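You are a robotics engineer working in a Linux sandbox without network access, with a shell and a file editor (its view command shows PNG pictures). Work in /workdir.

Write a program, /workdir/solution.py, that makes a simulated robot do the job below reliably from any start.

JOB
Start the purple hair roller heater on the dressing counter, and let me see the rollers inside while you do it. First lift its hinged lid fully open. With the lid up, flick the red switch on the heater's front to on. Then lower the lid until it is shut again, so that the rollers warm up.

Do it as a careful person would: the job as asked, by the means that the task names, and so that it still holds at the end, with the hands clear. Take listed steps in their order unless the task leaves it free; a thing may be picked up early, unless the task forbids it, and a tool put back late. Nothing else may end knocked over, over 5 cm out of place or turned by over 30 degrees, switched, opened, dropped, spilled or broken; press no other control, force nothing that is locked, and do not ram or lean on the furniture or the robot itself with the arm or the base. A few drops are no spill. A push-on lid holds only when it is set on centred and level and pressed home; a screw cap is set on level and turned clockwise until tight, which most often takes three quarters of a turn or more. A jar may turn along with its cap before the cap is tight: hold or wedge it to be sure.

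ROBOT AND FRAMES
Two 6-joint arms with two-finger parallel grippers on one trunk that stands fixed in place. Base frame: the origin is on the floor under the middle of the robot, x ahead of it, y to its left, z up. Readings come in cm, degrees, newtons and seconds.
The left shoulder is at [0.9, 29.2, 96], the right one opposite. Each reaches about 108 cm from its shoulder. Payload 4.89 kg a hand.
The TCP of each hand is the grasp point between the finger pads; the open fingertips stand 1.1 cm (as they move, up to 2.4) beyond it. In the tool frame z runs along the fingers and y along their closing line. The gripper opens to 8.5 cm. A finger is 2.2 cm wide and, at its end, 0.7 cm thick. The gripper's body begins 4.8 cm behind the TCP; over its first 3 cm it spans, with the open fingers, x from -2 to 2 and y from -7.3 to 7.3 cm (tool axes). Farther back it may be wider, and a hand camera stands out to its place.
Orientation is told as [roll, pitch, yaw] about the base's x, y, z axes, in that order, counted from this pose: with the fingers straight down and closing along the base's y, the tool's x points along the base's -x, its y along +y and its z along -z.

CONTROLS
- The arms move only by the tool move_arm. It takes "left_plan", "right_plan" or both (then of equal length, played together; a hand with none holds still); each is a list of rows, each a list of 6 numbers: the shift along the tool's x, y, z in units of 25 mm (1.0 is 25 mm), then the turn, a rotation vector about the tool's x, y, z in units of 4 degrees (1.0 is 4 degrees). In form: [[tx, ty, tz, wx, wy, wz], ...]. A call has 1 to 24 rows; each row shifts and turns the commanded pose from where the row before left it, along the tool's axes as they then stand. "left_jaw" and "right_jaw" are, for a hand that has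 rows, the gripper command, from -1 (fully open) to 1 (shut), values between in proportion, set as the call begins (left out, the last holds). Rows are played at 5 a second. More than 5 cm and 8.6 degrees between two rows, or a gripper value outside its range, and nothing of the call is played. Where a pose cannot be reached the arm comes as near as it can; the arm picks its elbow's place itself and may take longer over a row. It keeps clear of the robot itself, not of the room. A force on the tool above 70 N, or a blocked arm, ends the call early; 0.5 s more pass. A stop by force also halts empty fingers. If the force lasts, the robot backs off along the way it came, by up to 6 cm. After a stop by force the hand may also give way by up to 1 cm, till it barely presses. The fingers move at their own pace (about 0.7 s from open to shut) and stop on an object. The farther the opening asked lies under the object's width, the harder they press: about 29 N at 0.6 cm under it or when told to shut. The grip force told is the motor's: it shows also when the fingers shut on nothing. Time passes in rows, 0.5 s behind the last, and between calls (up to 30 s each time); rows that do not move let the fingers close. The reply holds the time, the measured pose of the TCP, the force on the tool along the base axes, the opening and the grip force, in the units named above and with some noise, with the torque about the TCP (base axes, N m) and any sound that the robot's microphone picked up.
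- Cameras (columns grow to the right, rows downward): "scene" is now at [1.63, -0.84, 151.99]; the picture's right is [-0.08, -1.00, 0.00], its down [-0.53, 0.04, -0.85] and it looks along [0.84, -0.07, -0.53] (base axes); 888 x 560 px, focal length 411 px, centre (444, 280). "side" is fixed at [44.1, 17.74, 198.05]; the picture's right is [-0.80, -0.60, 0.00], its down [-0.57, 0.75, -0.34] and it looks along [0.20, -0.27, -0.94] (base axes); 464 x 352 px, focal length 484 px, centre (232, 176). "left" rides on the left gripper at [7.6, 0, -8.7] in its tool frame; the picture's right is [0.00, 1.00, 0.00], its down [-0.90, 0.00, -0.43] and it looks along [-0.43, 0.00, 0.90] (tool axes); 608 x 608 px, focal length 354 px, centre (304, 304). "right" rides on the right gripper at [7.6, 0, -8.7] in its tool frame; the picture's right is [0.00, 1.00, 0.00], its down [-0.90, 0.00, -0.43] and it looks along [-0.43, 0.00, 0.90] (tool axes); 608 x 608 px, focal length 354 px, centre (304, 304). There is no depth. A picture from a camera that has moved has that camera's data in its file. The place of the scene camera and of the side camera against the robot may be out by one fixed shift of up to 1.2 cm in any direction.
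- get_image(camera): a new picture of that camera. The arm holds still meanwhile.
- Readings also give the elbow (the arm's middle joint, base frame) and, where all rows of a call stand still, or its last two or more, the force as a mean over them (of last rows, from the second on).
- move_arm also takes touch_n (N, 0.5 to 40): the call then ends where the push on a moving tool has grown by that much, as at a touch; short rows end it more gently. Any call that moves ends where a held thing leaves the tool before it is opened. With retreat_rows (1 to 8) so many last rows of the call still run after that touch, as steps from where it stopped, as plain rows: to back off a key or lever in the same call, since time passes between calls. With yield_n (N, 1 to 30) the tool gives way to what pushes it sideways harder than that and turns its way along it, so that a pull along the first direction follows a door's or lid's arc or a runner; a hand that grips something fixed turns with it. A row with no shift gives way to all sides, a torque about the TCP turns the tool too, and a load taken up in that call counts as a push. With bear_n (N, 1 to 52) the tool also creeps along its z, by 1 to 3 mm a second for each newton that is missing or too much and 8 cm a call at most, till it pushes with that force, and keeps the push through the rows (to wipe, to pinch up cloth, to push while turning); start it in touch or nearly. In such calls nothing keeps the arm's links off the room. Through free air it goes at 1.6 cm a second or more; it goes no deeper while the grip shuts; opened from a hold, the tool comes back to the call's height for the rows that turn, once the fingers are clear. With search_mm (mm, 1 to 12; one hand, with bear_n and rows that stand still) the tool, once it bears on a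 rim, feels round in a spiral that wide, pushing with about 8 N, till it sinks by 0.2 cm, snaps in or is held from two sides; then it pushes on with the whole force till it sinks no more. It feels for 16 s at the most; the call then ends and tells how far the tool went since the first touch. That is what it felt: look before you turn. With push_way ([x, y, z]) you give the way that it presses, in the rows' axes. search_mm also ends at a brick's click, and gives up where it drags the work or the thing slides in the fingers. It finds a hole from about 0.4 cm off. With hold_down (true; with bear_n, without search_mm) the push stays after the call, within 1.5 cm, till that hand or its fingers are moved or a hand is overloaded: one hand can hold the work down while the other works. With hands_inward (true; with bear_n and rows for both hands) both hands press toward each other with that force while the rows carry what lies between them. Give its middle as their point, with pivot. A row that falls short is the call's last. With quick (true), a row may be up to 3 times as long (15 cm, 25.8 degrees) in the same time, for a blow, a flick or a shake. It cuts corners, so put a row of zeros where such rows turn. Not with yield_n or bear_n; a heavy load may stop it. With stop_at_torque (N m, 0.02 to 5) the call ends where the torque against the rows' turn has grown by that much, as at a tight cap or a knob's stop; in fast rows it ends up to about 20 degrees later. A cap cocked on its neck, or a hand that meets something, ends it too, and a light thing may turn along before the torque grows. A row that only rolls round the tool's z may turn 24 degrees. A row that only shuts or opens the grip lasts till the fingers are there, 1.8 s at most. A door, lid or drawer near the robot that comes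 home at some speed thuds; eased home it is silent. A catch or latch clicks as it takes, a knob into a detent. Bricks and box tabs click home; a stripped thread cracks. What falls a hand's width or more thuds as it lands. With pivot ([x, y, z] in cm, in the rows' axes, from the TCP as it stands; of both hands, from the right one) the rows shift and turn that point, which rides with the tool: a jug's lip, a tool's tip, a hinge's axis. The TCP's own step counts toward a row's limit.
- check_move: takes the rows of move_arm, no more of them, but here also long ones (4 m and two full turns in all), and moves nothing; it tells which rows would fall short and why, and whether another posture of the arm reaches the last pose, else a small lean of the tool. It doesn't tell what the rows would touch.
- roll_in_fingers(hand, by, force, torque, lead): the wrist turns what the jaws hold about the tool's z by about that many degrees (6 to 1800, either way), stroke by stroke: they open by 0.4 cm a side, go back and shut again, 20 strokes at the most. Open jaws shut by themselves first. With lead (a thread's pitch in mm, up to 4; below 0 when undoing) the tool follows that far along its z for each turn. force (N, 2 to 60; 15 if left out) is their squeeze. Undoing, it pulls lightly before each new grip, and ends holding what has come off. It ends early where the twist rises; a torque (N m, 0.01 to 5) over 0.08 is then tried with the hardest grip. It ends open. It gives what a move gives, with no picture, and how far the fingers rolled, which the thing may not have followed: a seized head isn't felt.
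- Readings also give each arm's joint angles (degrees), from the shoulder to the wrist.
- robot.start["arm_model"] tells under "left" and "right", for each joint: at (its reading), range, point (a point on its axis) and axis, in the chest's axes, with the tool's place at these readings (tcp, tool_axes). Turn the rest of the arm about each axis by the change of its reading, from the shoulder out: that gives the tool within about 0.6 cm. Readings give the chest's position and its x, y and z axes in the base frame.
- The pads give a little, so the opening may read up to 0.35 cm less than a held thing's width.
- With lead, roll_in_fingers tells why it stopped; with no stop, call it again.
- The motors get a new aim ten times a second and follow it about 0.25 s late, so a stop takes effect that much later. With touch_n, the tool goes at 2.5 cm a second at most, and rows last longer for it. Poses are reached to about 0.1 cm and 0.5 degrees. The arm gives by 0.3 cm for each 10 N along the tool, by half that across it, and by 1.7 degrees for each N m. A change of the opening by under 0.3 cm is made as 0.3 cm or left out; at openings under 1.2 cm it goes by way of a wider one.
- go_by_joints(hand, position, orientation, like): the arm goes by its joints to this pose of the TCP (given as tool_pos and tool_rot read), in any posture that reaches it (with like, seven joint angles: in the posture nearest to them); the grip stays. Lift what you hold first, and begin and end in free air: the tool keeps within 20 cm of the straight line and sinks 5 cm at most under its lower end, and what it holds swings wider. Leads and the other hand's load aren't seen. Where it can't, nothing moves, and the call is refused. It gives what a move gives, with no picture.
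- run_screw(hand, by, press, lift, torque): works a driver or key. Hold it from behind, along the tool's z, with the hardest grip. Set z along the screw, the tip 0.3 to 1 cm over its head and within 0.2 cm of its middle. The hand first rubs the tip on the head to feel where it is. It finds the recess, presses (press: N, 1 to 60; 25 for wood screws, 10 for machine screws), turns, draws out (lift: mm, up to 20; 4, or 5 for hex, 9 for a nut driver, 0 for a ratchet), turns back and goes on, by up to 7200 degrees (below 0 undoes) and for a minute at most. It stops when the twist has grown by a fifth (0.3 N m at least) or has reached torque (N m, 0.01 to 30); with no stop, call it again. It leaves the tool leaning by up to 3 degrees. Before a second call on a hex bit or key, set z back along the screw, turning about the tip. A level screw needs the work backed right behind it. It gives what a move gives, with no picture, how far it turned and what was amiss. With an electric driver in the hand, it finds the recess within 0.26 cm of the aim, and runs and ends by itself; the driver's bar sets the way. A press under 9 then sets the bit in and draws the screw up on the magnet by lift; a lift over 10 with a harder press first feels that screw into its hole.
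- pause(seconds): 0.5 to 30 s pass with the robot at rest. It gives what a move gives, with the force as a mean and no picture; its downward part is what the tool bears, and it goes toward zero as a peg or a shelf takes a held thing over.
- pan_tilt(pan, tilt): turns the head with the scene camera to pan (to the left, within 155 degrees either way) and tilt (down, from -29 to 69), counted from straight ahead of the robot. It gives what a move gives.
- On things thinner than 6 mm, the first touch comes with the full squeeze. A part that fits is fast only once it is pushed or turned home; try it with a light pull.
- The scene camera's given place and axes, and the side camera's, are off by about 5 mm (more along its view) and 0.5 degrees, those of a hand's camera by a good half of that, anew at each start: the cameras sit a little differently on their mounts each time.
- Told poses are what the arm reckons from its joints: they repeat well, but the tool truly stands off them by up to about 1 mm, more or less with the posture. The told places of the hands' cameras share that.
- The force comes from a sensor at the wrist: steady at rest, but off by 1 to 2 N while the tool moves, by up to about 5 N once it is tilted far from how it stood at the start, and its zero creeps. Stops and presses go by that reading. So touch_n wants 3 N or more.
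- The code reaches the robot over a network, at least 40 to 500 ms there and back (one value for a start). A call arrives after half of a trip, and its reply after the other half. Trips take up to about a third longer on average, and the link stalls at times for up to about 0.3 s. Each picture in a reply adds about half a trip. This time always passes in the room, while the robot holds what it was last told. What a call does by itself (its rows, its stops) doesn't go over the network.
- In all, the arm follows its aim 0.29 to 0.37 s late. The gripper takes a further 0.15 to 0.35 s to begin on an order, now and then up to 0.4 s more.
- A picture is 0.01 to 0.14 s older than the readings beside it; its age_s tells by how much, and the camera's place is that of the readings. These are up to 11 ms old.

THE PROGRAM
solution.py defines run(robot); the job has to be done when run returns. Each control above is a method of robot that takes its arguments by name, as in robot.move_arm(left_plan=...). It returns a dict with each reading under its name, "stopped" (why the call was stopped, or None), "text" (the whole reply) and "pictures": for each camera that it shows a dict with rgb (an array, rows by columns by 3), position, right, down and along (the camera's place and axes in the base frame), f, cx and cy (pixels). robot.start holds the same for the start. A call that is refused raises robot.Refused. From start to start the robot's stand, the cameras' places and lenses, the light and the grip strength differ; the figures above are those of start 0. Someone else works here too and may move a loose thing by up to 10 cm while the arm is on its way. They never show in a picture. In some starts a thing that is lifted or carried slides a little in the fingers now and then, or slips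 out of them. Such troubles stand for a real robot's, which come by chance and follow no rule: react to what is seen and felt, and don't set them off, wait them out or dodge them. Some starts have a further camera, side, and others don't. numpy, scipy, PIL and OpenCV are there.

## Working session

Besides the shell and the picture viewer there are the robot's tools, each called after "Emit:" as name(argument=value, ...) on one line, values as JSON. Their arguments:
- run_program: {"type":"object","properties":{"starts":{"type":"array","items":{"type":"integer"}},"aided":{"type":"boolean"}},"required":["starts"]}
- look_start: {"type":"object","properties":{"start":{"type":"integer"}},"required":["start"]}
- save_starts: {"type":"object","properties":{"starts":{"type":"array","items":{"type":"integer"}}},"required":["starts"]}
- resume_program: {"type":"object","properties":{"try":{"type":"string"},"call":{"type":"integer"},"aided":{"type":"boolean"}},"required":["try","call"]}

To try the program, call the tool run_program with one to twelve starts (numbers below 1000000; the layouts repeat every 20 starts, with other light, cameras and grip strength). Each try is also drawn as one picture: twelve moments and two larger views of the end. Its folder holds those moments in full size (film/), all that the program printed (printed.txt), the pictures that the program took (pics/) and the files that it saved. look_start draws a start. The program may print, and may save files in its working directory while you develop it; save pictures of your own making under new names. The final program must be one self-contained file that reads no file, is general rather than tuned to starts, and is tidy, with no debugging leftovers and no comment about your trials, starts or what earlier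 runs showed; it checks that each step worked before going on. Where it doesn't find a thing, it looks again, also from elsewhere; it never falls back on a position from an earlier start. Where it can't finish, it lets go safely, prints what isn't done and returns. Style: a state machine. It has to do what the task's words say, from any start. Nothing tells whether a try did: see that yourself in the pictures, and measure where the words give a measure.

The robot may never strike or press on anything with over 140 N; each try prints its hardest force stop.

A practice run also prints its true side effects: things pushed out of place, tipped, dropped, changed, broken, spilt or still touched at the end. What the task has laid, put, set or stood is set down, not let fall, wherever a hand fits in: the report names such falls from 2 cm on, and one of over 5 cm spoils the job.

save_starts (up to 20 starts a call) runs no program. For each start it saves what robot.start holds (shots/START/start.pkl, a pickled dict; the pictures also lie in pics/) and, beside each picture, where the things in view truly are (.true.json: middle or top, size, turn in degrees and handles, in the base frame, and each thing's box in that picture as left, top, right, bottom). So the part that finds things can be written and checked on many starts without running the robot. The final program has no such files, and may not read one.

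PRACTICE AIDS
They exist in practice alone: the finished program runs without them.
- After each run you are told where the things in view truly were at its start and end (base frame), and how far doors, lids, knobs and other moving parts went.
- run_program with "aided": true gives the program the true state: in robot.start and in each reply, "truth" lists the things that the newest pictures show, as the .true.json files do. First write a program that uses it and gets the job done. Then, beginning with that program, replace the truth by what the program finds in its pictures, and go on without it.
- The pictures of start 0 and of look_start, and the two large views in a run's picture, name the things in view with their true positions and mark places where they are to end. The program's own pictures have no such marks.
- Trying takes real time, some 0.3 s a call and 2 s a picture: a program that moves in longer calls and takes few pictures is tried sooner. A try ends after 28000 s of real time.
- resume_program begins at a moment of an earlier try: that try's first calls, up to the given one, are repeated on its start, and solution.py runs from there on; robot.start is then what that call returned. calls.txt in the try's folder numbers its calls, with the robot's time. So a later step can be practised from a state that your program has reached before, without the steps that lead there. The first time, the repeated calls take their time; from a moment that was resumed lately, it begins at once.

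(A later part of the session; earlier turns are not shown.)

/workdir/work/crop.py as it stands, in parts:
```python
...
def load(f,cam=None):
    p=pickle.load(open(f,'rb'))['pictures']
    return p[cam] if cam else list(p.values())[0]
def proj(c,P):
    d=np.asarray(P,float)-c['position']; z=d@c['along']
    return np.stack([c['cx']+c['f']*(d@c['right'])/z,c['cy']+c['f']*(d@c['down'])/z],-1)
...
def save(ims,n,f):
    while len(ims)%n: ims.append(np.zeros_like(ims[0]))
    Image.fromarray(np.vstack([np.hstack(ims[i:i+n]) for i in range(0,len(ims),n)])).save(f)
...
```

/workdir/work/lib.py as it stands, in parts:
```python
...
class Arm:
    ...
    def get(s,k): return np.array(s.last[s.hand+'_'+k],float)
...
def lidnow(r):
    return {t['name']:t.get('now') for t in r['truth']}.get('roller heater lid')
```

```bash
cd /workdir; for s in 1 2 3 4 5 6; do echo == $s; grep -E -A1 '^(arc9|arc10)' runs/006_start$s/printed.txt | grep -v '^--' | paste - - | sed -E 's/ t [0-9.]+//; s/pitch.* w 4.0//; s/\(.switch[^)]*\)//; s/ +/ /g' | cut -c1-170;  grep -E '^(pre2|press|still)' runs/006_start$s/printed.txt | sed -E 's/ +/ /g; s/stopped in row ([0-9]+)[^[]*/STOP\1 /'| cut -c1-190; done
```

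```text
== 1
arc90 p [ 86.07 10. 123.42] 19.5 [('lid', 90.4), ] [] [([83.0, 10.0, 97.2], -90.0, 0)]	 radial -1.1 tang -1.1 lat 2.2 dy 0.00
arc96 p [ 87.99 10. 123.75] 19.7 [('lid', 96.4), ] [] [([83.0, 10.0, 97.2], -90.0, 0)]	 radial -1.2 tang -0.8 lat 0.1 dy 0.03
arc98 p [ 88.73 10.01 123.85] 19.5 [('lid', 98.6), ] [] [([83.0, 10.0, 97.2], -90.0, 0)]	 radial -4.6 tang -0.9 lat -1.7 dy 0.04
arc100 p [ 89.35 10. 123.88] 19.7 [('lid', 100.0), ] [] [([83.2, 10.0, 97.2], -90.0, 0)]	 radial -4.9 tang -1.5 lat -0.3 dy 0.01
arc101 p [ 89.56 10. 123.9 ] 19.4 [('lid', 100.0), ] [] [([83.2, 10.0, 97.3], -90.0, 0)]	 radial -7.3 tang -3.1 lat -0.3 dy 0.01
pre2 t 49.4 p [70.77 2.52 96.53] pitch 48.3 F [-1.2 0.3 -1.5] w 0.0 31.5 [('lid', 99.8), ('switch', -12.0)] [] [([83.6, 10.0, 97.2], -90.0, 0)]
press t 53.3 p [71.8 2.52 96.78] pitch 47.9 F [-1.3 0.1 -2.2] w 0.0 31.2 STOP16 [('lid', 99.8), ('switch', -11.9)] [] [([83.6, 10.0, 97.2], -90.0, 0)]
still t 54.5 p [71.79 2.51 96.78] pitch 47.9 F [-1.5 0.3 -1.6] w 0.0 31.6 [('lid', 99.8), ('switch', -11.9)] [] [([83.6, 10.0, 97.2], -90.0, 0)]
== 2
arc90 p [ 86.08 4.94 123.39] 21.3 [('lid', 90.3), ] [] [([83.0, 5.0, 97.2], -90.0, 0)]	 radial -1.7 tang -0.1 lat 3.3 dy -0.14
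arc96 p [ 87.97 4.95 123.73] 21.8 [('lid', 96.1), ] [] [([83.0, 5.0, 97.2], -90.0, 0)]	 radial -1.8 tang -0.6 lat 3.4 dy -0.09
arc98 p [ 88.71 4.91 123.85] 22.5 [('lid', 98.4), ] [] [([83.0, 5.0, 97.3], -90.0, 0)]	 radial -2.5 tang -0.4 lat 4.1 dy -0.04
arc100 p [ 89.31 4.91 123.86] 22.5 [('lid', 100.0), ] [] [([83.1, 5.0, 97.3], -90.0, 0)]	 radial -7.9 tang -1.4 lat 1.5 dy 0.03
arc101 p [ 89.71 5. 124.02] 21.6 [('lid', 100.0), ] [] [([83.7, 5.0, 97.3], -90.0, 1)]	 radial -11.2 tang -0.7 lat -0.3 dy 0.05
pre2 t 50.5 p [70.98 -2.72 96.6 ] pitch 48.1 F [-1.4 1. 0. ] w 0.0 21.2 [('lid', 99.3), ('switch', -12.0)] [] [([83.8, 5.0, 97.2], -90.0, 0)]
press t 54.9 p [72.35 -2.7 96.76] pitch 47.6 F [-1.5 1.3 0.1] w 0.0 21.0 STOP17 [('lid', 99.3), ('switch', 12.0)] ['heard: click'] [([83.8, 5.0, 97.2], -89.0, 0)]
still t 56.1 p [72.33 -2.71 96.75] pitch 47.6 F [-1. 1.4 -0.3] w 0.0 21.9 [('lid', 99.3), ('switch', 12.0)] [] [([83.8, 5.0, 97.2], -89.0, 0)]
== 3
arc90 p [ 81.07 4.94 123.39] 22.5 [('lid', 90.7), ] [] [([78.0, 5.0, 97.2], -90.0, 0)]	 radial -6.1 tang -1.6 lat 0.8 dy -0.09
arc96 p [ 82.99 4.86 123.81] 22.0 [('lid', 96.6), ] [] [([78.1, 4.9, 97.3], -90.0, 0)]	 radial -8.3 tang -2.0 lat 1.9 dy -0.08
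arc98 p [ 83.66 4.95 123.98] 22.2 [('lid', 99.1), ] [] [([78.1, 5.0, 97.3], -90.0, 0)]	 radial -8.0 tang -1.3 lat -0.1 dy -0.05
arc100 p [ 84.33 4.96 123.93] 22.1 [('lid', 100.0), ] [] [([78.3, 5.0, 97.3], -90.0, 0)]	 radial -9.4 tang -1.9 lat 0.8 dy -0.05
arc101 p [ 84.65 4.94 123.98] 22.1 [('lid', 100.0), ] [] [([78.7, 5.0, 97.3], -90.0, 0)]	 radial -8.6 tang -1.4 lat 2.4 dy -0.04
pre2 t 46.9 p [65.83 -2.33 96.63] pitch 48.0 F [-1. -1.3 0.5] w 0.0 30.5 [('lid', 99.8), ('switch', -12.0)] [] [([78.8, 5.0, 97.2], -90.0, 0)]
press t 50.5 p [66.88 -2.34 96.75] pitch 48.0 F [-0.8 -1. 0.3] w 0.0 31.2 STOP15 [('lid', 99.8), ('switch', -11.8)] [] [([78.8, 5.0, 97.2], -90.0, 0)]
still t 51.6 p [66.87 -2.34 96.76] pitch 48.0 F [-0.8 -1.2 0.4] w 0.0 30.7 [('lid', 99.8), ('switch', -11.8)] [] [([78.8, 5.0, 97.2], -90.0, 0)]
== 4
arc90 p [ 86.02 10.06 123.47] 17.6 [('lid', 90.4), ] [] [([83.0, 10.0, 97.3], -90.0, 0)]	 radial -2.0 tang -0.5 lat -4.6 dy 0.02
arc96 p [ 88. 9.99 123.82] 16.9 [('lid', 96.5), ] [] [([83.0, 10.0, 97.2], -90.0, 0)]	 radial -1.4 tang -0.7 lat -1.7 dy -0.05
arc98 p [ 88.62 9.98 123.9 ] 18.4 [('lid', 98.4), ] [] [([83.0, 10.0, 97.2], -90.0, 0)]	 radial -1.7 tang 0.1 lat 2.3 dy -0.07
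arc100 p [ 89.31 9.99 123.94] 17.9 [('lid', 100.0), ] [] [([83.1, 10.1, 97.3], -91.0, 0)]	 radial -1.8 tang -2.3 lat 2.9 dy -0.04
arc101 p [ 89.61 9.97 123.93] 18.0 [('lid', 100.0), ] [] [([83.2, 10.1, 97.3], -91.0, 0)]	 radial -2.5 tang -2.2 lat 1.5 dy 0.00
pre2 t 49.6 p [70.14 2.93 96.58] pitch 48.0 F [-0.7 2.2 -1.2] w 0.0 21.8 [('lid', 99.5), ('switch', -12.0)] [] [([83.2, 10.1, 97.2], -91.0, 0)]
press t 53.1 p [71.23 2.91 96.8 ] pitch 48.1 F [-1.2 1.5 -1.3] w 0.0 26.1 STOP14 [('lid', 99.5), ('switch', -11.6)] [] [([83.2, 10.1, 97.2], -91.0, 0)]
still t 54.3 p [71.21 2.92 96.69] pitch 48.1 F [-0.9 1.9 -1.2] w 0.0 20.5 [('lid', 99.5), ('switch', -11.9)] [] [([83.2, 10.1, 97.2], -91.0, 0)]
== 5
arc90 p [ 86.03 4.96 123.45] 33.1 [('lid', 90.3), ] [] [([83.0, 5.0, 97.2], -90.0, 0)]	 radial 0.8 tang -1.1 lat 0.9 dy -0.09
arc96 p [ 87.99 4.96 123.77] 33.1 [('lid', 96.3), ] [] [([83.0, 5.0, 97.2], -90.0, 0)]	 radial 0.3 tang -2.3 lat 2.7 dy -0.07
arc98 p [ 88.8 4.95 123.85] 33.1 [('lid', 98.8), ] [] [([83.0, 5.0, 97.3], -90.0, 0)]	 radial -1.1 tang -0.7 lat 2.2 dy -0.03
arc100 p [ 89.18 4.95 123.88] 33.3 [('lid', 100.0), ] [] [([83.0, 5.0, 97.2], -90.0, 0)]	 radial -3.8 tang -1.1 lat -1.2 dy -0.00
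arc101 p [ 89.74 4.95 123.9 ] 33.5 [('lid', 100.0), ] [] [([83.4, 5.0, 97.3], -90.0, 0)]	 radial -5.3 tang -2.8 lat 1.4 dy -0.02
pre2 t 50.5 p [70.58 -2.53 96.64] pitch 47.8 F [-0.1 0.4 -0.3] w 0.0 33.5 [('lid', 100.0), ('switch', -12.0)] [] [([83.5, 5.0, 97.2], -90.0, 0)]
press t 54.5 p [71.67 -2.55 96.6 ] pitch 47.8 F [-1. 0.3 -0.5] w 0.0 32.0 STOP17 [('lid', 100.0), ('switch', -11.6)] [] [([83.5, 5.0, 97.2], -90.0, 0)]
still t 55.8 p [71.67 -2.55 96.6 ] pitch 47.8 F [-1.2 0.3 -0.3] w 0.0 31.9 [('lid', 100.0), ('switch', -11.6)] [] [([83.5, 5.0, 97.2], -90.0, 0)]
== 6
arc90 p [ 81.01 4.97 123.38] 20.6 [('lid', 90.3), ] [] [([78.0, 5.0, 97.2], -90.0, 0)]	 radial -1.5 tang -1.4 lat 1.4 dy -0.09
arc96 p [ 83.05 4.99 123.76] 20.0 [('lid', 96.5), ] [] [([78.0, 5.0, 97.3], -90.0, 0)]	 radial -4.0 tang -0.7 lat 3.4 dy -0.07
arc98 p [ 83.66 4.96 123.84] 20.3 [('lid', 98.3), ] [] [([78.0, 5.0, 97.3], -90.0, 0)]	 radial -5.8 tang -0.7 lat 2.6 dy -0.02
arc100 p [ 84.39 4.96 123.88] 20.7 [('lid', 100.0), ] [] [([78.2, 4.9, 97.3], -90.0, 0)]	 radial -9.1 tang -1.6 lat -1.9 dy 0.02
arc101 p [ 84.58 4.99 124.01] 21.0 [('lid', 100.0), ] [] [([78.6, 5.0, 97.3], -90.0, 1)]	 radial -6.8 tang -0.1 lat -0.6 dy -0.01
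pre2 t 55.0 p [65.69 -2.25 96.63] pitch 48.1 F [-1.1 -0.7 -1.8] w 0.0 27.6 [('lid', 99.4), ('switch', -12.0)] [] [([78.7, 5.0, 97.2], -90.0, 0)]
press t 58.9 p [66.86 -2.31 96.74] pitch 48.2 F [-1.1 -0.8 -1.3] w 0.0 28.0 STOP16 [('lid', 99.4), ('switch', -12.0)] [] [([78.7, 5.0, 97.2], -90.0, 0)]
still t 60.4 p [66.89 -2.29 96.74] pitch 48.2 F [-1.1 -0.6 -1.5] w 0.0 28.2 [('lid', 99.4), ('switch', -12.0)] [] [([78.7, 5.0, 97.2], -90.0, 0)]
```

```bash
cd /workdir/work; python3 -c "
from crop import *
d='../runs/006_start2/'
ims=[cv2.resize(load(d+n+'.pkl')['rgb'],(456,456),interpolation=cv2.INTER_AREA) for n in ('survey0','front0','openpre','openpost','openpost8','survey1','front1','swpre','swpost','front2','near','shutpre')]
save(ims,4,'z.png')
"
```

```text
(no output)
```

View /workdir/work/z.png

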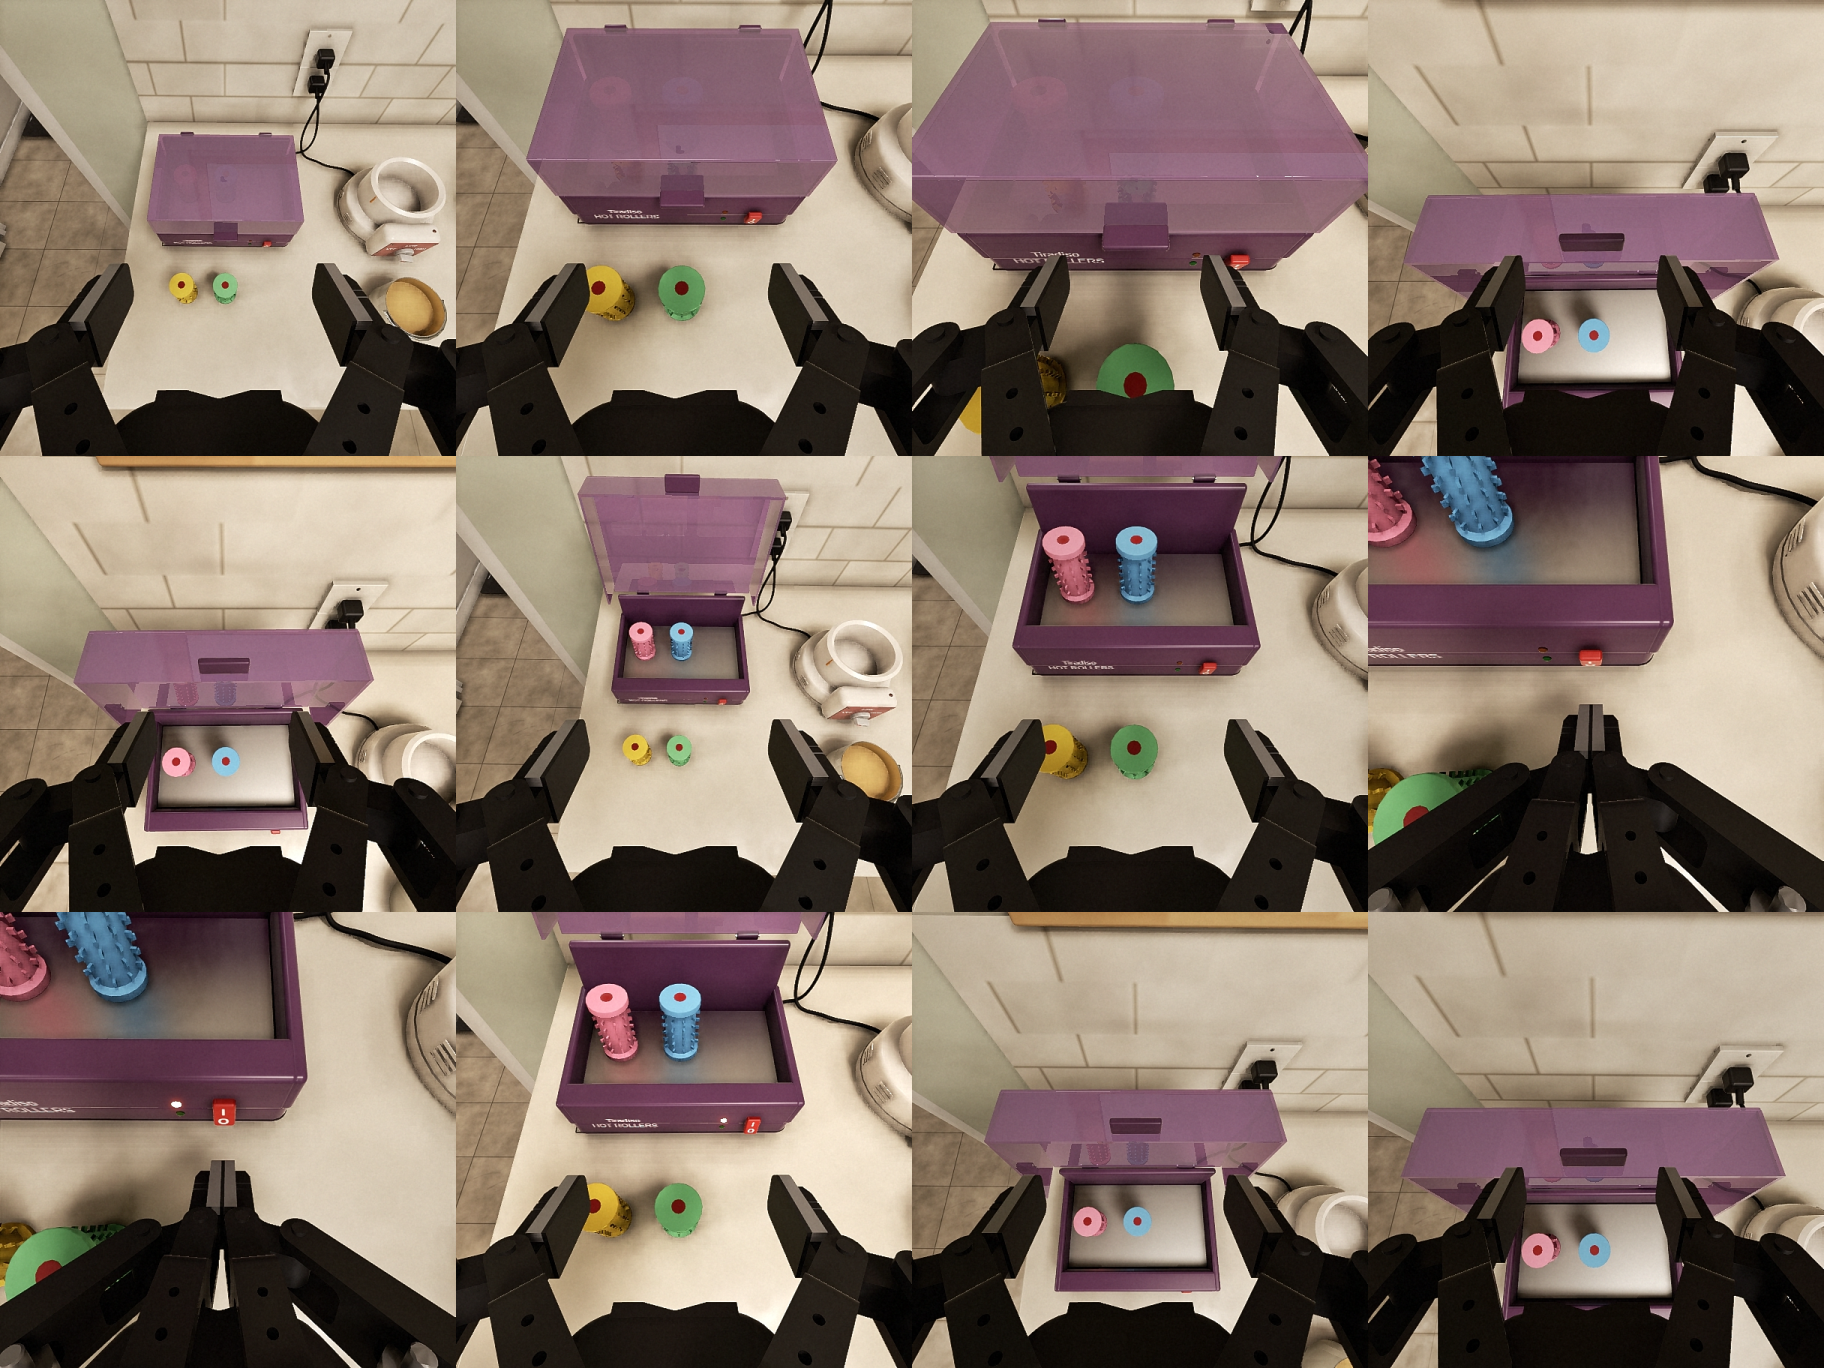

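```bash
cd /workdir/work; cat > vis0.py <<'E'
import numpy as np,cv2,pickle
from scipy.spatial.transform import Rotation
from scipy.optimize import least_squares
from scipy.ndimage import gaussian_filter1d
np.set_printoptions(precision=2,suppress=True,linewidth=170)
def turn(axis,deg): return Rotation.from_euler(axis,deg,degrees=True).as_matrix()
class View:
    def __init__(s,pic):
        s.axes=np.array([pic['right'],pic['down'],pic['along']],float)
        s.origin=np.array(pic['position'],float); s.f=pic['f']; s.centre=np.array([pic['cx'],pic['cy']])-.5
        rgb=cv2.GaussianBlur(np.asarray(pic['rgb'],np.float32),(0,0),.7)
        grey=rgb.mean(2); pale=(grey>np.percentile(grey,60))&(rgb.max(2)<250)&(rgb.min(2)>.6*rgb.max(2))
        white=np.median(rgb[pale],0)
        s.rgb=rgb/white; s.raw=pic['rgb']
        r,g,b=np.moveaxis(np.log(s.rgb+.04),2,0)
        s.purple=(np.minimum(r-g,b-g)>.07)&(r-b<.45)&(s.rgb.max(2)>.1)
        s.pm=s.purple.astype(np.float32); s.green=np.ascontiguousarray(s.rgb[...,1])
    def project(s,P):
        d=(P-s.origin)@s.axes.T
        return s.centre+s.f*d[...,:2]/np.maximum(d[...,2:],.1)
    def inside(s,uv,m=4):
        h,w=s.purple.shape
        return (uv[:,0]>m)&(uv[:,1]>m)&(uv[:,0]<w-1-m)&(uv[:,1]<h-1-m)
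    def profile(s,img,uv,n,t):
        q=(uv[:,None]+t[None,:,None]*n[:,None]).astype(np.float32)
        return cv2.remap(img,q[...,0],q[...,1],cv2.INTER_LINEAR,borderMode=cv2.BORDER_REPLICATE)
def parts(D):
    fx,bx,ly,lt,lb,by,bf,bb,bt,wy,wt,wb,tx=D
    return [(0,[bf,-by,bb],[-.1,by,bt]),(0,[wb-1,-wy,bt],[wb,wy,wt]),
     (1,[fx,-ly,lt-.3],[bx,ly,lt]),(1,[fx,-ly,lb],[fx+.3,ly,lt]),(1,[fx,ly-.3,lb],[bx,ly,lt]),(1,[fx,-ly,lb],[bx,.3-ly,lt]),(1,[tx,-2,-4.6],[fx,2,-4.0])]
D0=np.array([-17.1,-.1,12,0,-5.1,11.9,-17.1,-12.6,-5.2,11.9,-.4,-.1,-18.6])
NAMES='fx bx ly lt lb by bf bb bt wy wt wb tx'.split()
def place(x,P,lid):
    P=np.where(np.asarray(lid,bool)[:,None],P@turn('y',x[4]).T,P)
    return P@turn('z',x[3]).T+x[:3]
def outline(view,x,D,step=.5):
    PT=parts(D); out=[]
    Rs=[turn('z',x[3]),turn('z',x[3])@turn('y',x[4])]
    for k,(lid,lo,hi) in enumerate(PT):
        lo,hi=np.array(lo),np.array(hi); eye=(view.origin-x[:3])@Rs[lid]
        for ax in range(3):
            i,j=(ax+1)%3,(ax+2)%3
            n=int((hi[ax]-lo[ax]-.8)/step)
            if n<1: continue
            for a in(0,1):
                for b in(0,1):
                    fi=eye[i]>hi[i] if a else eye[i]<lo[i]; fj=eye[j]>hi[j] if b else eye[j]<lo[j]
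                    if fi==fj: continue
                    F=np.zeros((n,3));F[:,i]=a;F[:,j]=b;F[:,ax]=np.linspace(.6,hi[ax]-lo[ax]-.6,n)/(hi[ax]-lo[ax])
                    P=(lo+F*(hi-lo))@Rs[lid].T+x[:3]
                    N=np.cross(P[0]-view.origin,Rs[lid][:,ax]); N/=np.linalg.norm(N)
                    if N@(Rs[lid]@((lo+hi)/2)+x[:3]-P[0])>0: N=-N
                    n2=view.axes[:2]@N; n2/=np.linalg.norm(n2)
                    out.append(np.c_[np.full(n,k),F,P,np.tile(N,(n,1)),np.tile(n2,(n,1))])
    O=np.vstack(out); P=O[:,4:7]; keep=view.inside(view.project(P))&((P-view.origin)@view.axes[2]>3)
    for lid,lo,hi in PT:
        eye=(view.origin-x[:3])@Rs[lid]; d=(P+.06*O[:,7:10]-view.origin)@Rs[lid]+1e-9
        t0,t1=(lo-eye)/d,(hi-eye)/d
        keep&=np.minimum(t0,t1).max(1)>np.maximum(t0,t1).min(1)
    O=O[keep]; return O[:,0].astype(int),O[:,1:4],O[:,10:12]
def points(x,D,k,F):
    PT=parts(D); lo=np.array([p[1] for p in PT])[k]; hi=np.array([p[2] for p in PT])[k]; lid=np.array([p[0] for p in PT])[k]
    return place(x,lo+F*(hi-lo),lid)
def steepest(pr,t,near,within):
    g=np.gradient(pr,axis=1); g=np.where(abs(t[None]-near[:,None])<=within,g,-1)
    j=np.clip(g.argmax(1),1,len(t)-2); i=np.arange(len(j)); G=np.gradient(pr,axis=1)
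    a,b,c=G[i,j-1],G[i,j],G[i,j+1]
    return t[j]+np.clip(.5*(a-c)/np.minimum(a-2*b+c,-1e-6),-.5,.5),b
def measure(view,uv,n,reach):
    t=np.arange(-reach-5,reach+6.)
    pm=view.profile(view.pm,uv,n,t); gr=view.profile(view.green,uv,n,t)
    step=-gaussian_filter1d(pm,2,axis=1,order=1)*5*(1-.4*abs(t)/reach)
    step[:,abs(t)>reach]=0
    j=step.argmax(1); i=np.arange(len(j))
    d,slope=steepest(gr,t,t[j],2)
    return d,(step[i,j]>.45)&(slope>.025)&(gr[i,j+4]>gr[i,j-3]+.06)
def fit(view,x,D,reaches=(24,12,6,4),sig=(5,5,5,10,20)):
    x0=np.array(x,float); x=x0.copy()
    for reach in reaches:
        k,F,n=outline(view,x,D); uv=view.project(points(x,D,k,F)); d,ok=measure(view,uv,n,reach)
        k1,F1,n1,tg=k[ok],F[ok],n[ok],(uv+n*d[:,None])[ok]
        res=lambda x:np.r_[((view.project(points(x,D,k1,F1))-tg)*n1).sum(1),(x-x0)/sig]
        r=least_squares(res,x,loss='cauchy',f_scale=reach/5); x=r.x
    e=res(x)[:-5]
    return x,(abs(e)<1.5).sum()/len(k),(k1,F1,n1,tg,e)
def pad_edges(w,G=(0,1.1,1.09,1.1,1.09)):
    dy,xl,zt,xu,zu=G; P=[];T=[];O=[];K=[]
    for sg in(-1,1):
        y=sg*(w/2+dy)
        for q,(a,b,o) in enumerate([([.7,y,zt],[-.6,y,zt],[0,-sg,1]),([-xl,y,.2],[-xl,y,-2],[-1,-sg,0]),([xu,y+sg*.2,zu],[xu,y+sg*.55,zu],[1,0,1])]):
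            m=(12,16,8)[q]
            P.append(np.linspace(a,b,m));T.append(np.tile(np.subtract(b,a),(m,1)));O.append(np.tile(o,(m,1)));K+=[q]*m
    return np.vstack(P),np.vstack(T),np.vstack(O),np.array(K)
def calibrate(view,p,R,w,G=(0,1.1,1.09,1.1,1.09)):
    P,T,O,K=pad_edges(w,G); P=P@R.T+p; sh=np.zeros(3)
    uv=view.project(P); tt=view.project(P+.01*T@R.T)-uv; n=np.c_[tt[:,1],-tt[:,0]]; n/=np.linalg.norm(n,axis=1)[:,None]
    n*=np.sign(((view.project(P+.01*O@R.T)-uv)*n).sum(1))[:,None]
    lg=np.log(view.green+.15)
    for reach in(25,8,3):
        uv=view.project(P-sh@view.axes); t=np.arange(-reach-3,reach+4.)
        d,slope=steepest(view.profile(lg if reach>5 else view.green,uv,n,t),t,np.zeros(len(P)),reach); ok=slope>.03
        tg=uv+n*d[:,None]
        res=lambda s:np.r_[((view.project(P-s@view.axes)-tg)*n).sum(1)[ok],s/1.]
        sh=least_squares(res,sh,loss='soft_l1' if reach>10 else 'cauchy',f_scale=max(1,reach/8)).x
    e=res(sh)[:-3]
    return sh,(abs(e)<1.5).sum()/len(P),(ok,n,tg,e,K)
def rec(f):
    r=pickle.load(open(f,'rb')); pic=list(r['pictures'].values())[0]
    l=[t for t in r.get('truth',[]) if t['name']=='roller heater lid']
    x=None
    if l: l=l[0]; x=np.r_[l['pivot'],np.degrees(np.arctan2(-l['axis'][0],l['axis'][1])),l['now']]
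    return pic,r['p'],r['R'],float(r['w']),x
E
cat > t1.py <<'E'
from vis0 import *
from crop import save
ims=[]
for s in range(1,7):
    for n in('survey0','front0','survey1','front1'):
        pic,p,R,w,x=rec(f'../runs/006_start{s}/{n}.pkl'); v=View(pic)
        sh,q,(ok,nn,tg,e,K)=calibrate(v,p,R,w)
        told=R.T@(v.origin-p)
        v.origin=v.origin+sh@v.axes
        y,q2,(k1,F1,n1,tg1,e1)=fit(v,x,D0)
        print(s,n,'told',told,'sh',sh,'%.2f'%q,np.array([np.median(e[K[ok]==i]) for i in range(3)]),'err',y-x,'%.2f'%q2)
        if s in(1,5):
            im=pic['rgb'].copy(); im[v.purple]=im[v.purple]*[.7,1,1]+[0,0,0]
            for u,ee in zip(np.r_[tg1,tg[ok]],np.r_[e1,e]): cv2.circle(im,tuple(np.round(u).astype(int)),1,(0,255,0) if abs(ee)<1.5 else (255,0,0),-1)
            ims.append(im[:500,60:540])
save(ims,4,'z.png')
E
python3 t1.py
```

```text
1 survey0 told [ 7.61  0.08 -8.62] sh [-0.17  0.17 -0.4 ] 0.78 [0.01 0.02  nan] err [ 0.25  0.03 -0.08 -0.04  0.85] 0.79
1 front0 told [ 7.64  0.09 -8.59] sh [-0.18  0.19 -0.41] 0.72 [-0.09  0.02   nan] err [ 0.05  0.01  0.06  0.02 -0.07] 0.65
1 survey1 told [ 7.63  0.12 -8.65] sh [-0.25 -0.01 -0.25] 0.61 [-1.67  1.63  0.49] err [ 0.5   0.12 -0.11 -0.12 -0.83] 0.65
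1 front1 told [ 7.57  0.08 -8.52] sh [-0.22 -0.02 -0.4 ] 0.57 [-2.76  1.54  0.38] err [ 0.88  0.07 -0.23 -0.1  -7.18] 0.54
2 survey0 told [ 7.53 -0.08 -8.7 ] sh [ 0.37  0.06 -0.24] 0.58 [-1.72  1.84  0.51] err [ 0.55  0.03 -0.07 -0.09  0.9 ] 0.87
2 front0 told [ 7.56 -0.05 -8.68] sh [ 0.29  0.24 -0.31] 0.78 [0.06 0.03  nan] err [ 0.03  0.04  0.1  -0.04 -0.27] 0.67
2 survey1 told [ 7.55 -0.05 -8.74] sh [ 0.35  0.03 -0.18] 0.60 [-1.74  1.8   0.41] err [ 0.66  0.08 -0.04 -0.42 -1.3 ] 0.66
2 front1 told [ 7.58 -0.08 -8.68] sh [ 0.32  0.1  -0.03] 0.67 [-2.77  0.27  0.32] err [ 0.95  0.08 -0.47 -0.21 -5.12] 0.52
3 survey0 told [ 7.56  0.09 -8.66] sh [ 0.02  0.19 -0.21] 0.78 [-0.01  0.05   nan] err [ 0.1  -0.03 -0.3   0.1   1.25] 0.81
3 front0 told [ 7.59  0.07 -8.69] sh [ 0.04  0.19 -0.16] 0.78 [-0.07  0.03   nan] err [ 0.    0.01 -0.11  0.15  0.16] 0.71
3 survey1 told [ 7.61  0.04 -8.7 ] sh [ 0.06  0.21 -0.15] 0.78 [-0.01  0.05   nan] err [ 0.19  0.04 -0.26  0.75 -0.92] 0.62
3 front1 told [ 7.61  0.07 -8.66] sh [ 0.04  0.22 -0.19] 0.78 [-0.03  0.04   nan] err [ 0.63 -0.03 -0.64  0.56 44.2 ] 0.51
4 survey0 told [ 7.58 -0.08 -8.62] sh [-0.03  0.11  0.04] 0.78 [0.03 0.05  nan] err [ 0.14  0.22 -0.32 -0.07  1.31] 0.80
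4 front0 told [ 7.6  -0.08 -8.66] sh [-0.04  0.08  0.08] 0.72 [-0.23  0.04   nan] err [ 0.01  0.12 -0.12  0.04  0.17] 0.71
4 survey1 told [ 7.63 -0.07 -8.63] sh [-0.03  0.11  0.09] 0.78 [-0.02 -0.     nan] err [ 0.16  0.13 -0.26 -0.31 -0.64] 0.61
4 front1 told [ 7.6  -0.1  -8.61] sh [-0.01  0.11  0.04] 0.78 [-0.    0.06   nan] err [ 0.64  0.1  -0.57 -0.15 48.5 ] 0.65
5 survey0 told [ 7.52 -0.06 -8.66] sh [ 0.08 -0.43  0.39] 0.61 [-2.88  0.15  0.61] err [ 0.42 -0.14 -0.41 -0.34  1.16] 0.85
5 front0 told [ 7.56 -0.09 -8.66] sh [ 0.1  -0.26  0.09] 0.78 [ 0.02 -0.     nan] err [ 0.   -0.19 -0.02 -0.34  0.05] 0.72
5 survey1 told [ 7.55 -0.05 -8.74] sh [ 0.07 -0.45  0.48] 0.65 [-2.86  0.19  0.55] err [ 0.52 -0.15 -0.38 -0.36 -1.02] 0.62
5 front1 told [ 7.52 -0.07 -8.71] sh [ 0.08 -0.45  0.38] 0.67 [-2.7   0.27  0.7 ] err [ 0.85 -0.12 -0.52 -0.17 -4.96] 0.52
6 survey0 told [ 7.64 -0.02 -8.58] sh [ 0.15 -0.09  0.18] 0.78 [0.05 0.04  nan] err [ 0.22  0.03 -0.12 -0.08  0.97] 0.81
6 front0 told [ 7.7  -0.02 -8.59] sh [ 0.15 -0.06  0.22] 0.78 [-0.03 -0.02   nan] err [ 0.    0.    0.04 -0.07 -0.17] 0.65
6 survey1 told [ 7.6  -0.06 -8.58] sh [ 0.19 -0.16  0.18] 0.78 [ 0.02 -0.     nan] err [ 0.44 -0.03  0.    0.12 -1.53] 0.59
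6 front1 told [ 7.65 -0.01 -8.55] sh [ 0.15 -0.1   0.16] 0.78 [0.01 0.    nan] err [ 0.7  -0.01 -0.29  0.18 -2.58] 0.54
numpy/_core/fromnumeric.py:3860: RuntimeWarning: Mean of empty slice.
  return _methods._mean(a, axis=axis, dtype=dtype,
numpy/_core/_methods.py:144: RuntimeWarning: invalid value encountered in scalar divide
  ret = ret.dtype.type(ret / rcount)
```

View /workdir/work/z.png

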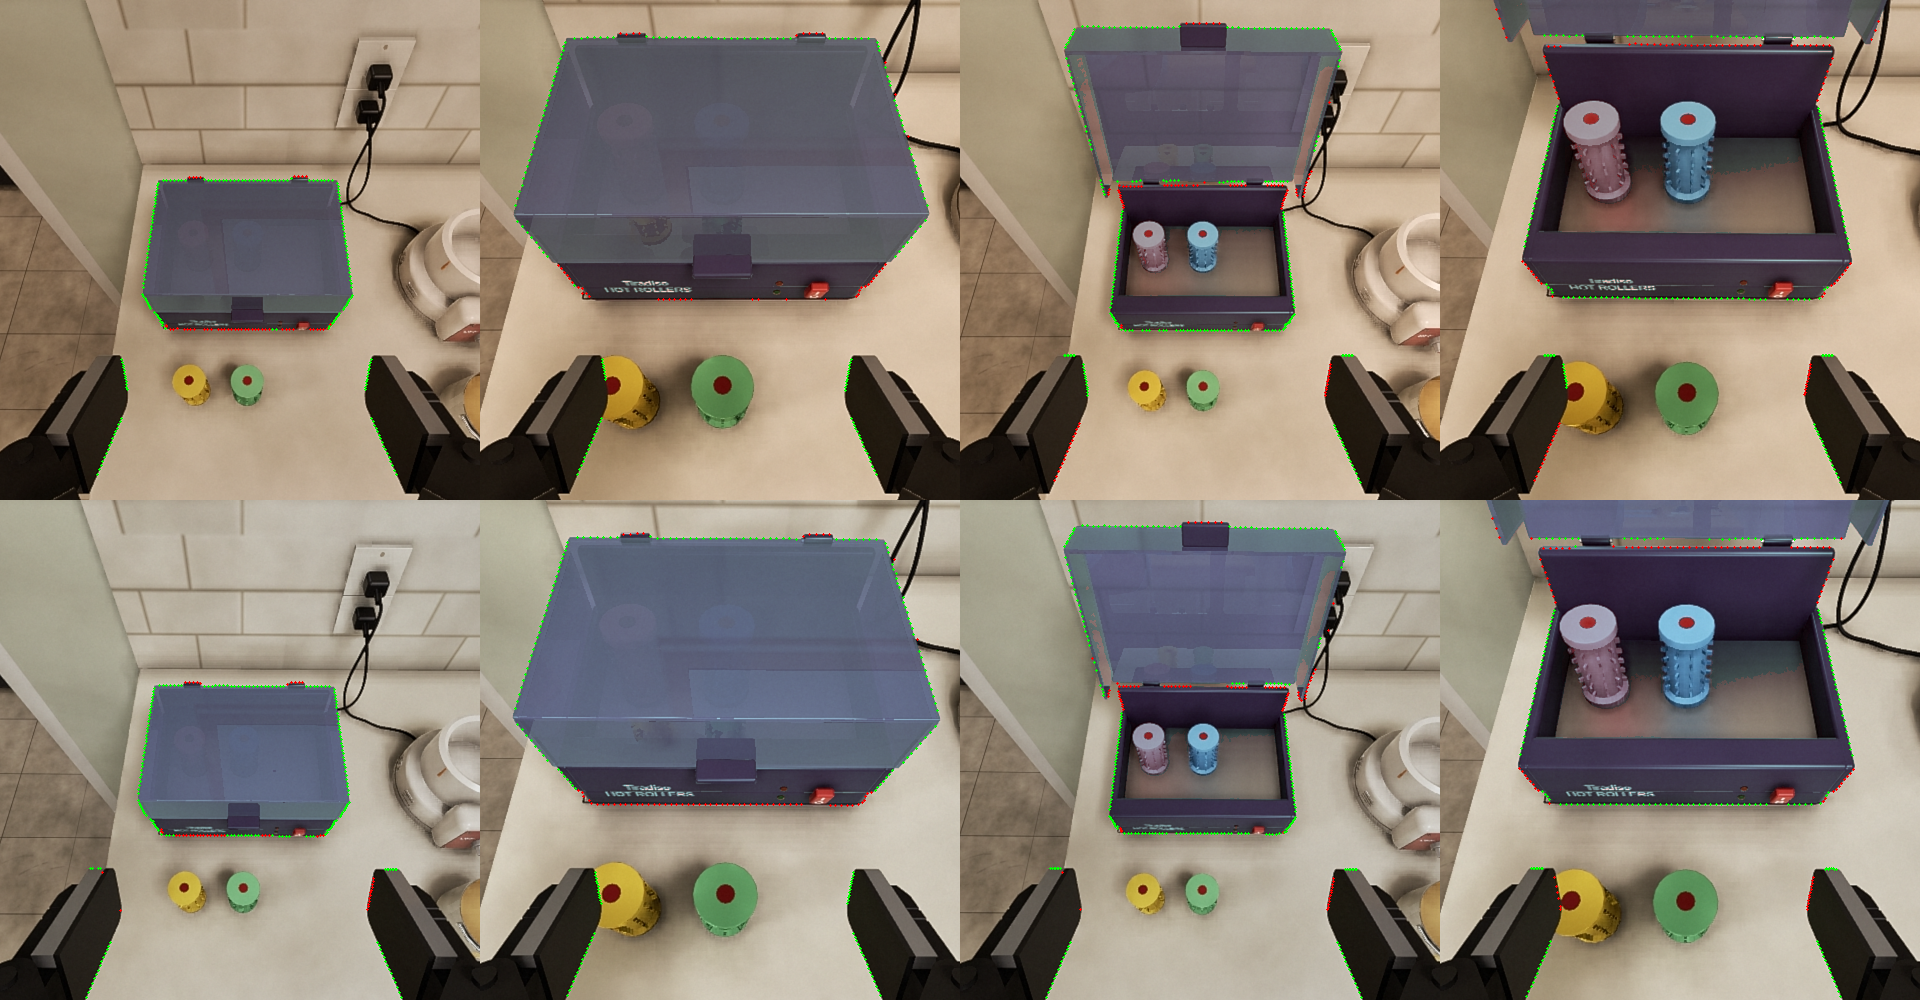

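```bash
cd /workdir/work; cat > bundle.py <<'E'
from vis0 import *
import copy,sys
from scipy.sparse import lil_matrix
V=[]
for s in range(1,7):
    for n in('survey0','front0','openpre','openpost','openpost8','survey1','front1','swpre','near','shutpre','front3','survey3'):
        pic,p,R,w,x=rec(f'../runs/006_start{s}/{n}.pkl'); V.append(dict(s=s-1,n=n,v=View(pic),p=p,R=R,w=w,x=x,dx=np.zeros(5)))
D=D0.copy(); G=np.array([0,1.1,1.09,1.1,1.35]); C=np.zeros((6,6))
def cam(o,c):
    v=copy.copy(o['v']); v.origin=v.origin+c[:3]@v.axes; v.axes=Rotation.from_rotvec(np.radians(c[3:])).as_matrix()@v.axes; return v
for o in V:
    if o['n']=='front0': C[o['s'],:3]=calibrate(o['v'],o['p'],o['R'],o['w'],G)[0]
for it,reach in enumerate((12,8,5,4)):
    for o in V:
        v=cam(o,C[o['s']]); x=o['x']+o['dx']
        k,F,n=outline(v,x,D,.8); uv=v.project(points(x,D,k,F)); d,ok=measure(v,uv,n,reach)
        o['h']=(k[ok],F[ok],n[ok],(uv+n*d[:,None])[ok]); o['g']=None
        if o['w']>8.3:
            P,T,O,K=pad_edges(o['w'],G); R=o['R']; P=P@R.T+o['p']
            uv=v.project(P); tt=v.project(P+.01*T@R.T)-uv; n=np.c_[tt[:,1],-tt[:,0]]; n/=np.linalg.norm(n,axis=1)[:,None]
            n*=np.sign(((v.project(P+.01*O@R.T)-uv)*n).sum(1))[:,None]
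            t=np.arange(-reach-3,reach+4.); d,sl=steepest(v.profile(v.green,uv,n,t),t,np.zeros(len(P)),reach); ok=sl>.03
            o['g']=(ok,n,uv+n*d[:,None],K)
    nD=len(D)
    def unpack(z): return z[:nD],z[nD:nD+5],z[nD+5:nD+41].reshape(6,6),z[nD+41:].reshape(-1,5)
    def blocks(z):
        D_,G_,C_,X=unpack(z); B=[]
        for o,dx in zip(V,X):
            v=cam(o,C_[o['s']]); k,F,n,tg=o['h']
            r=[((v.project(points(o['x']+dx,D_,k,F))-tg)*n).sum(1)]
            if o['g']:
                ok,n,tg,K=o['g']; P=pad_edges(o['w'],G_)[0]@o['R'].T+o['p']
                r.append(((v.project(P)-tg)*n).sum(1)[ok]*.6)
            r=np.concatenate(r); r=np.sign(r)*np.sqrt(np.log1p((r/(reach/6))**2))*(reach/6)
            B.append(np.r_[r,dx/[.06,.06,.06,.3,.15]*1.5])
        B.append(np.r_[(D_-D0)/1,(G_-[0,1.1,1.09,1.1,1.3])/[.001,.3,.3,.001,.3],(C_/[.3,.3,.3,.2,.2,.2]).ravel()*2])
        return B
    z=np.r_[D,G,C.ravel(),np.ravel([o['dx'] for o in V])]
    B=blocks(z); S=lil_matrix((sum(map(len,B)),len(z))); i=0
    for j,b in enumerate(B[:-1]):
        S[i:i+len(b),:nD+5]=1; s=V[j]['s']; S[i:i+len(b),nD+5+6*s:nD+11+6*s]=1; S[i:i+len(b),nD+41+5*j:nD+46+5*j]=1; i+=len(b)
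    for j in range(nD+41): S[i+j,j]=1
    r=least_squares(lambda z:np.concatenate(blocks(z)),z,jac_sparsity=S,x_scale='jac',max_nfev=15)
    D,G,C,X=unpack(r.x)
    for o,dx in zip(V,X): o['dx']=dx
    print(it,r.cost,dict(zip(NAMES,D.round(2).tolist())),G,flush=True)
print(C)
for n in dict.fromkeys(o['n'] for o in V): print(n,np.mean([o['dx'] for o in V if o['n']==n],0),np.std([o['dx'] for o in V if o['n']==n],0))
pickle.dump((D,G,C),open('model.pkl','wb'))
E
time python3 bundle.py
```

```text
0 3541.54351988662 {'fx': -17.11, 'bx': -0.1, 'ly': 12.0, 'lt': 0.06, 'lb': -5.07, 'by': 11.8, 'bf': -16.98, 'bb': -11.72, 'bt': -5.21, 'wy': 11.37, 'wt': -0.6, 'wb': 0.01, 'tx': -18.76} [0.   1.04 1.07 1.1  0.79]
1 2120.0660261335743 {'fx': -17.11, 'bx': -0.11, 'ly': 11.99, 'lt': 0.06, 'lb': -5.07, 'by': 11.82, 'bf': -16.99, 'bb': -11.7, 'bt': -5.27, 'wy': 11.34, 'wt': -0.55, 'wb': -0.06, 'tx': -18.76} [0.   1.05 1.07 1.1  0.76]
2 1291.4914395507776 {'fx': -17.11, 'bx': -0.11, 'ly': 11.99, 'lt': 0.06, 'lb': -5.06, 'by': 11.84, 'bf': -16.98, 'bb': -11.71, 'bt': -5.3, 'wy': 11.32, 'wt': -0.51, 'wb': -0.11, 'tx': -18.75} [0.   1.05 1.08 1.1  0.76]
3 1028.3526808107342 {'fx': -17.11, 'bx': -0.11, 'ly': 11.99, 'lt': 0.06, 'lb': -5.05, 'by': 11.84, 'bf': -16.97, 'bb': -11.71, 'bt': -5.32, 'wy': 11.3, 'wt': -0.47, 'wb': -0.17, 'tx': -18.75} [0.   1.06 1.09 1.1  0.77]
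[[-0.18  0.12 -0.41  0.1  -0.05 -0.03]
 [ 0.27  0.17 -0.33  0.19 -0.16  0.02]
 [ 0.1   0.19 -0.21 -0.19  0.18 -0.23]
 [-0.08  0.09  0.03 -0.19 -0.25 -0.03]
 [ 0.07 -0.3   0.09 -0.1   0.06  0.23]
 [ 0.14 -0.15  0.17  0.12 -0.03  0.03]]
survey0 [ 0.01  0.01 -0.   -0.05  0.01] [0.02 0.02 0.01 0.02 0.01]
front0 [ 0.02 -0.01 -0.   -0.02 -0.03] [0.02 0.02 0.01 0.01 0.02]
openpre [ 0.   -0.02  0.01 -0.01 -0.05] [0.01 0.02 0.02 0.01 0.02]
openpost [-0.01 -0.    0.01  0.01 -0.02] [0.02 0.02 0.03 0.13 0.03]
openpost8 [-0.02 -0.    0.02 -0.02  0.02] [0.02 0.02 0.01 0.1  0.05]
survey1 [-0.04  0.01 -0.02  0.03 -0.05] [0.   0.02 0.01 0.11 0.01]
front1 [ 0.01  0.01 -0.03  0.06 -0.  ] [0.01 0.02 0.01 0.11 0.  ]
swpre [-0.01 -0.02  0.01  0.07  0.  ] [0.02 0.02 0.01 0.12 0.  ]
near [ 0.01 -0.01  0.01 -0.1  -0.01] [0.02 0.03 0.02 0.09 0.05]
shutpre [ 0.01 -0.02  0.   -0.06 -0.  ] [0.02 0.03 0.03 0.12 0.02]
front3 [ 0.03 -0.02 -0.    0.04 -0.04] [0.02 0.03 0.01 0.06 0.02]
survey3 [ 0.    0.01 -0.   -0.01  0.01] [0.02 0.02 0.01 0.07 0.01]
real	0m22.015s
user	0m26.011s
sys	0m0.723s
```

```bash
cd /workdir/work; cat > t2.py <<'E'
from vis0 import *
D=np.array([-17.1,-.1,12,.05,-5.05,11.85,-17,-11.7,-5.3,11.3,-.45,-.2,-18.75]); G=(0,1.06,1.09,1.1,.77)
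E={}
rng=np.random.default_rng(0)
for s in range(1,7):
    S=[]
    for n in('survey0','front0','survey1','front1','front2','survey2','front3','survey3'):
        pic,p,R,w,x=rec(f'../runs/006_start{s}/{n}.pkl'); v=View(pic)
        sh,q,_=calibrate(v,p,R,w,G); S.append(np.r_[sh,q])
    print(s,S[0],S[1],np.std(S,0))
    for n in('survey0','front0','openpre','openpost','openpost8','survey1','front1','swpre','near','shutpre','front3','survey3'):
        pic,p,R,w,x=rec(f'../runs/006_start{s}/{n}.pkl'); v=View(pic)
        v.origin=v.origin+S[0][:3]@v.axes
        y,q2,_=fit(v,x+rng.normal(size=5)*[.4,.4,.4,1,1],D,sig=(5,5,5,10,3))
        tab=lambda x:place(x,np.array([[-18.3,0,-4.3]]),[1])[0]; sw=lambda x:place(x,np.array([[-18,-7.5,-8.3]]),[0])[0]
        E.setdefault(n,[]).append(np.r_[y-x,tab(y)-tab(x),sw(y)-sw(x),q2])
for n in E: print('%-10s'%n,np.mean(E[n],0),'\n          ',np.std(E[n],0))
E
time python3 t2.py
```

```text
1 [-0.17  0.13 -0.42  0.97] [-0.18  0.16 -0.43  0.94] [0.01 0.01 0.04 0.02]
2 [ 0.32  0.21 -0.34  0.99] [ 0.29  0.21 -0.33  1.  ] [0.02 0.02 0.02 0.01]
3 [ 0.02  0.15 -0.22  0.97] [ 0.04  0.15 -0.18  1.  ] [0.01 0.01 0.03 0.02]
4 [-0.03  0.07  0.03  1.  ] [-0.04  0.05  0.07  0.94] [0.01 0.01 0.04 0.02]
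5 [ 0.07 -0.31  0.06  0.93] [ 0.1  -0.29  0.07  1.  ] [0.02 0.02 0.03 0.02]
6 [ 0.15 -0.13  0.16  0.99] [ 0.15 -0.09  0.2   1.  ] [0.02 0.04 0.02 0.01]
survey0    [ 0.04  0.04 -0.05 -0.06  0.22  0.02  0.06  0.02  0.03  0.06 -0.05  0.91] 
           [0.08 0.11 0.1  0.14 0.18 0.1  0.09 0.04 0.08 0.09 0.1  0.01]
front0     [ 0.03 -0.   -0.   -0.04 -0.05  0.03  0.01 -0.02  0.02  0.01 -0.    0.87] 
           [0.05 0.08 0.07 0.14 0.14 0.06 0.05 0.03 0.05 0.05 0.07 0.  ]
openpre    [ 0.01 -0.    0.02 -0.02 -0.07  0.01  0.   -0.    0.01  0.    0.02  0.82] 
           [0.03 0.07 0.06 0.17 0.14 0.04 0.05 0.03 0.04 0.05 0.06 0.01]
openpost   [-0.01  0.02  0.02  0.01 -0.02 -0.01  0.02  0.02 -0.    0.01  0.02  0.46] 
           [0.09 0.03 0.04 0.22 0.17 0.04 0.03 0.04 0.09 0.09 0.04 0.09]
openpost8  [-0.02  0.01  0.01 -0.04  0.07  0.01  0.01  0.01 -0.02  0.02  0.01  0.47] 
           [0.12 0.04 0.02 0.25 0.26 0.05 0.04 0.02 0.11 0.09 0.02 0.02]
survey1    [-0.04  0.04 -0.01 -0.01 -0.18 -0.1   0.04 -0.01 -0.04  0.04 -0.01  0.73] 
           [0.09 0.09 0.09 0.35 0.2  0.04 0.09 0.08 0.08 0.13 0.09 0.02]
front1     [ 0.05  0.03 -0.06  0.07  9.41  2.96  0.01 -0.82  0.06  0.01 -0.06  0.75] 
           [ 0.05  0.08  0.07  0.25 16.01  4.88  0.09  1.65  0.05  0.08  0.07  0.02]
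swpre      [-0.03  0.03  0.11  0.04  0.08 -0.    0.02  0.1  -0.02  0.01  0.11  0.88] 
           [0.05 0.08 0.04 0.23 2.01 0.67 0.07 0.05 0.04 0.06 0.04 0.02]
near       [ 0.04  0.01  0.03 -0.13 -0.11  0.    0.01  0.03  0.02  0.05  0.03  0.58] 
           [0.11 0.08 0.01 0.15 0.24 0.05 0.08 0.01 0.1  0.07 0.01 0.02]
shutpre    [ 0.03 -0.    0.01 -0.06 -0.03  0.01 -0.    0.01  0.02  0.02  0.01  0.45] 
           [0.1  0.05 0.03 0.13 0.17 0.04 0.05 0.03 0.09 0.05 0.03 0.08]
front3     [ 0.04 -0.01  0.    0.02 -0.06  0.04 -0.01 -0.01  0.04 -0.01  0.    0.88] 
           [0.05 0.07 0.06 0.14 0.13 0.06 0.05 0.03 0.05 0.05 0.06 0.01]
survey3    [ 0.03  0.04 -0.05  0.    0.22  0.02  0.04  0.02  0.03  0.04 -0.05  0.92] 
           [0.09 0.08 0.1  0.17 0.21 0.11 0.06 0.05 0.09 0.06 0.1  0.01]
real	0m10.687s
user	0m10.735s
sys	0m0.152s
```

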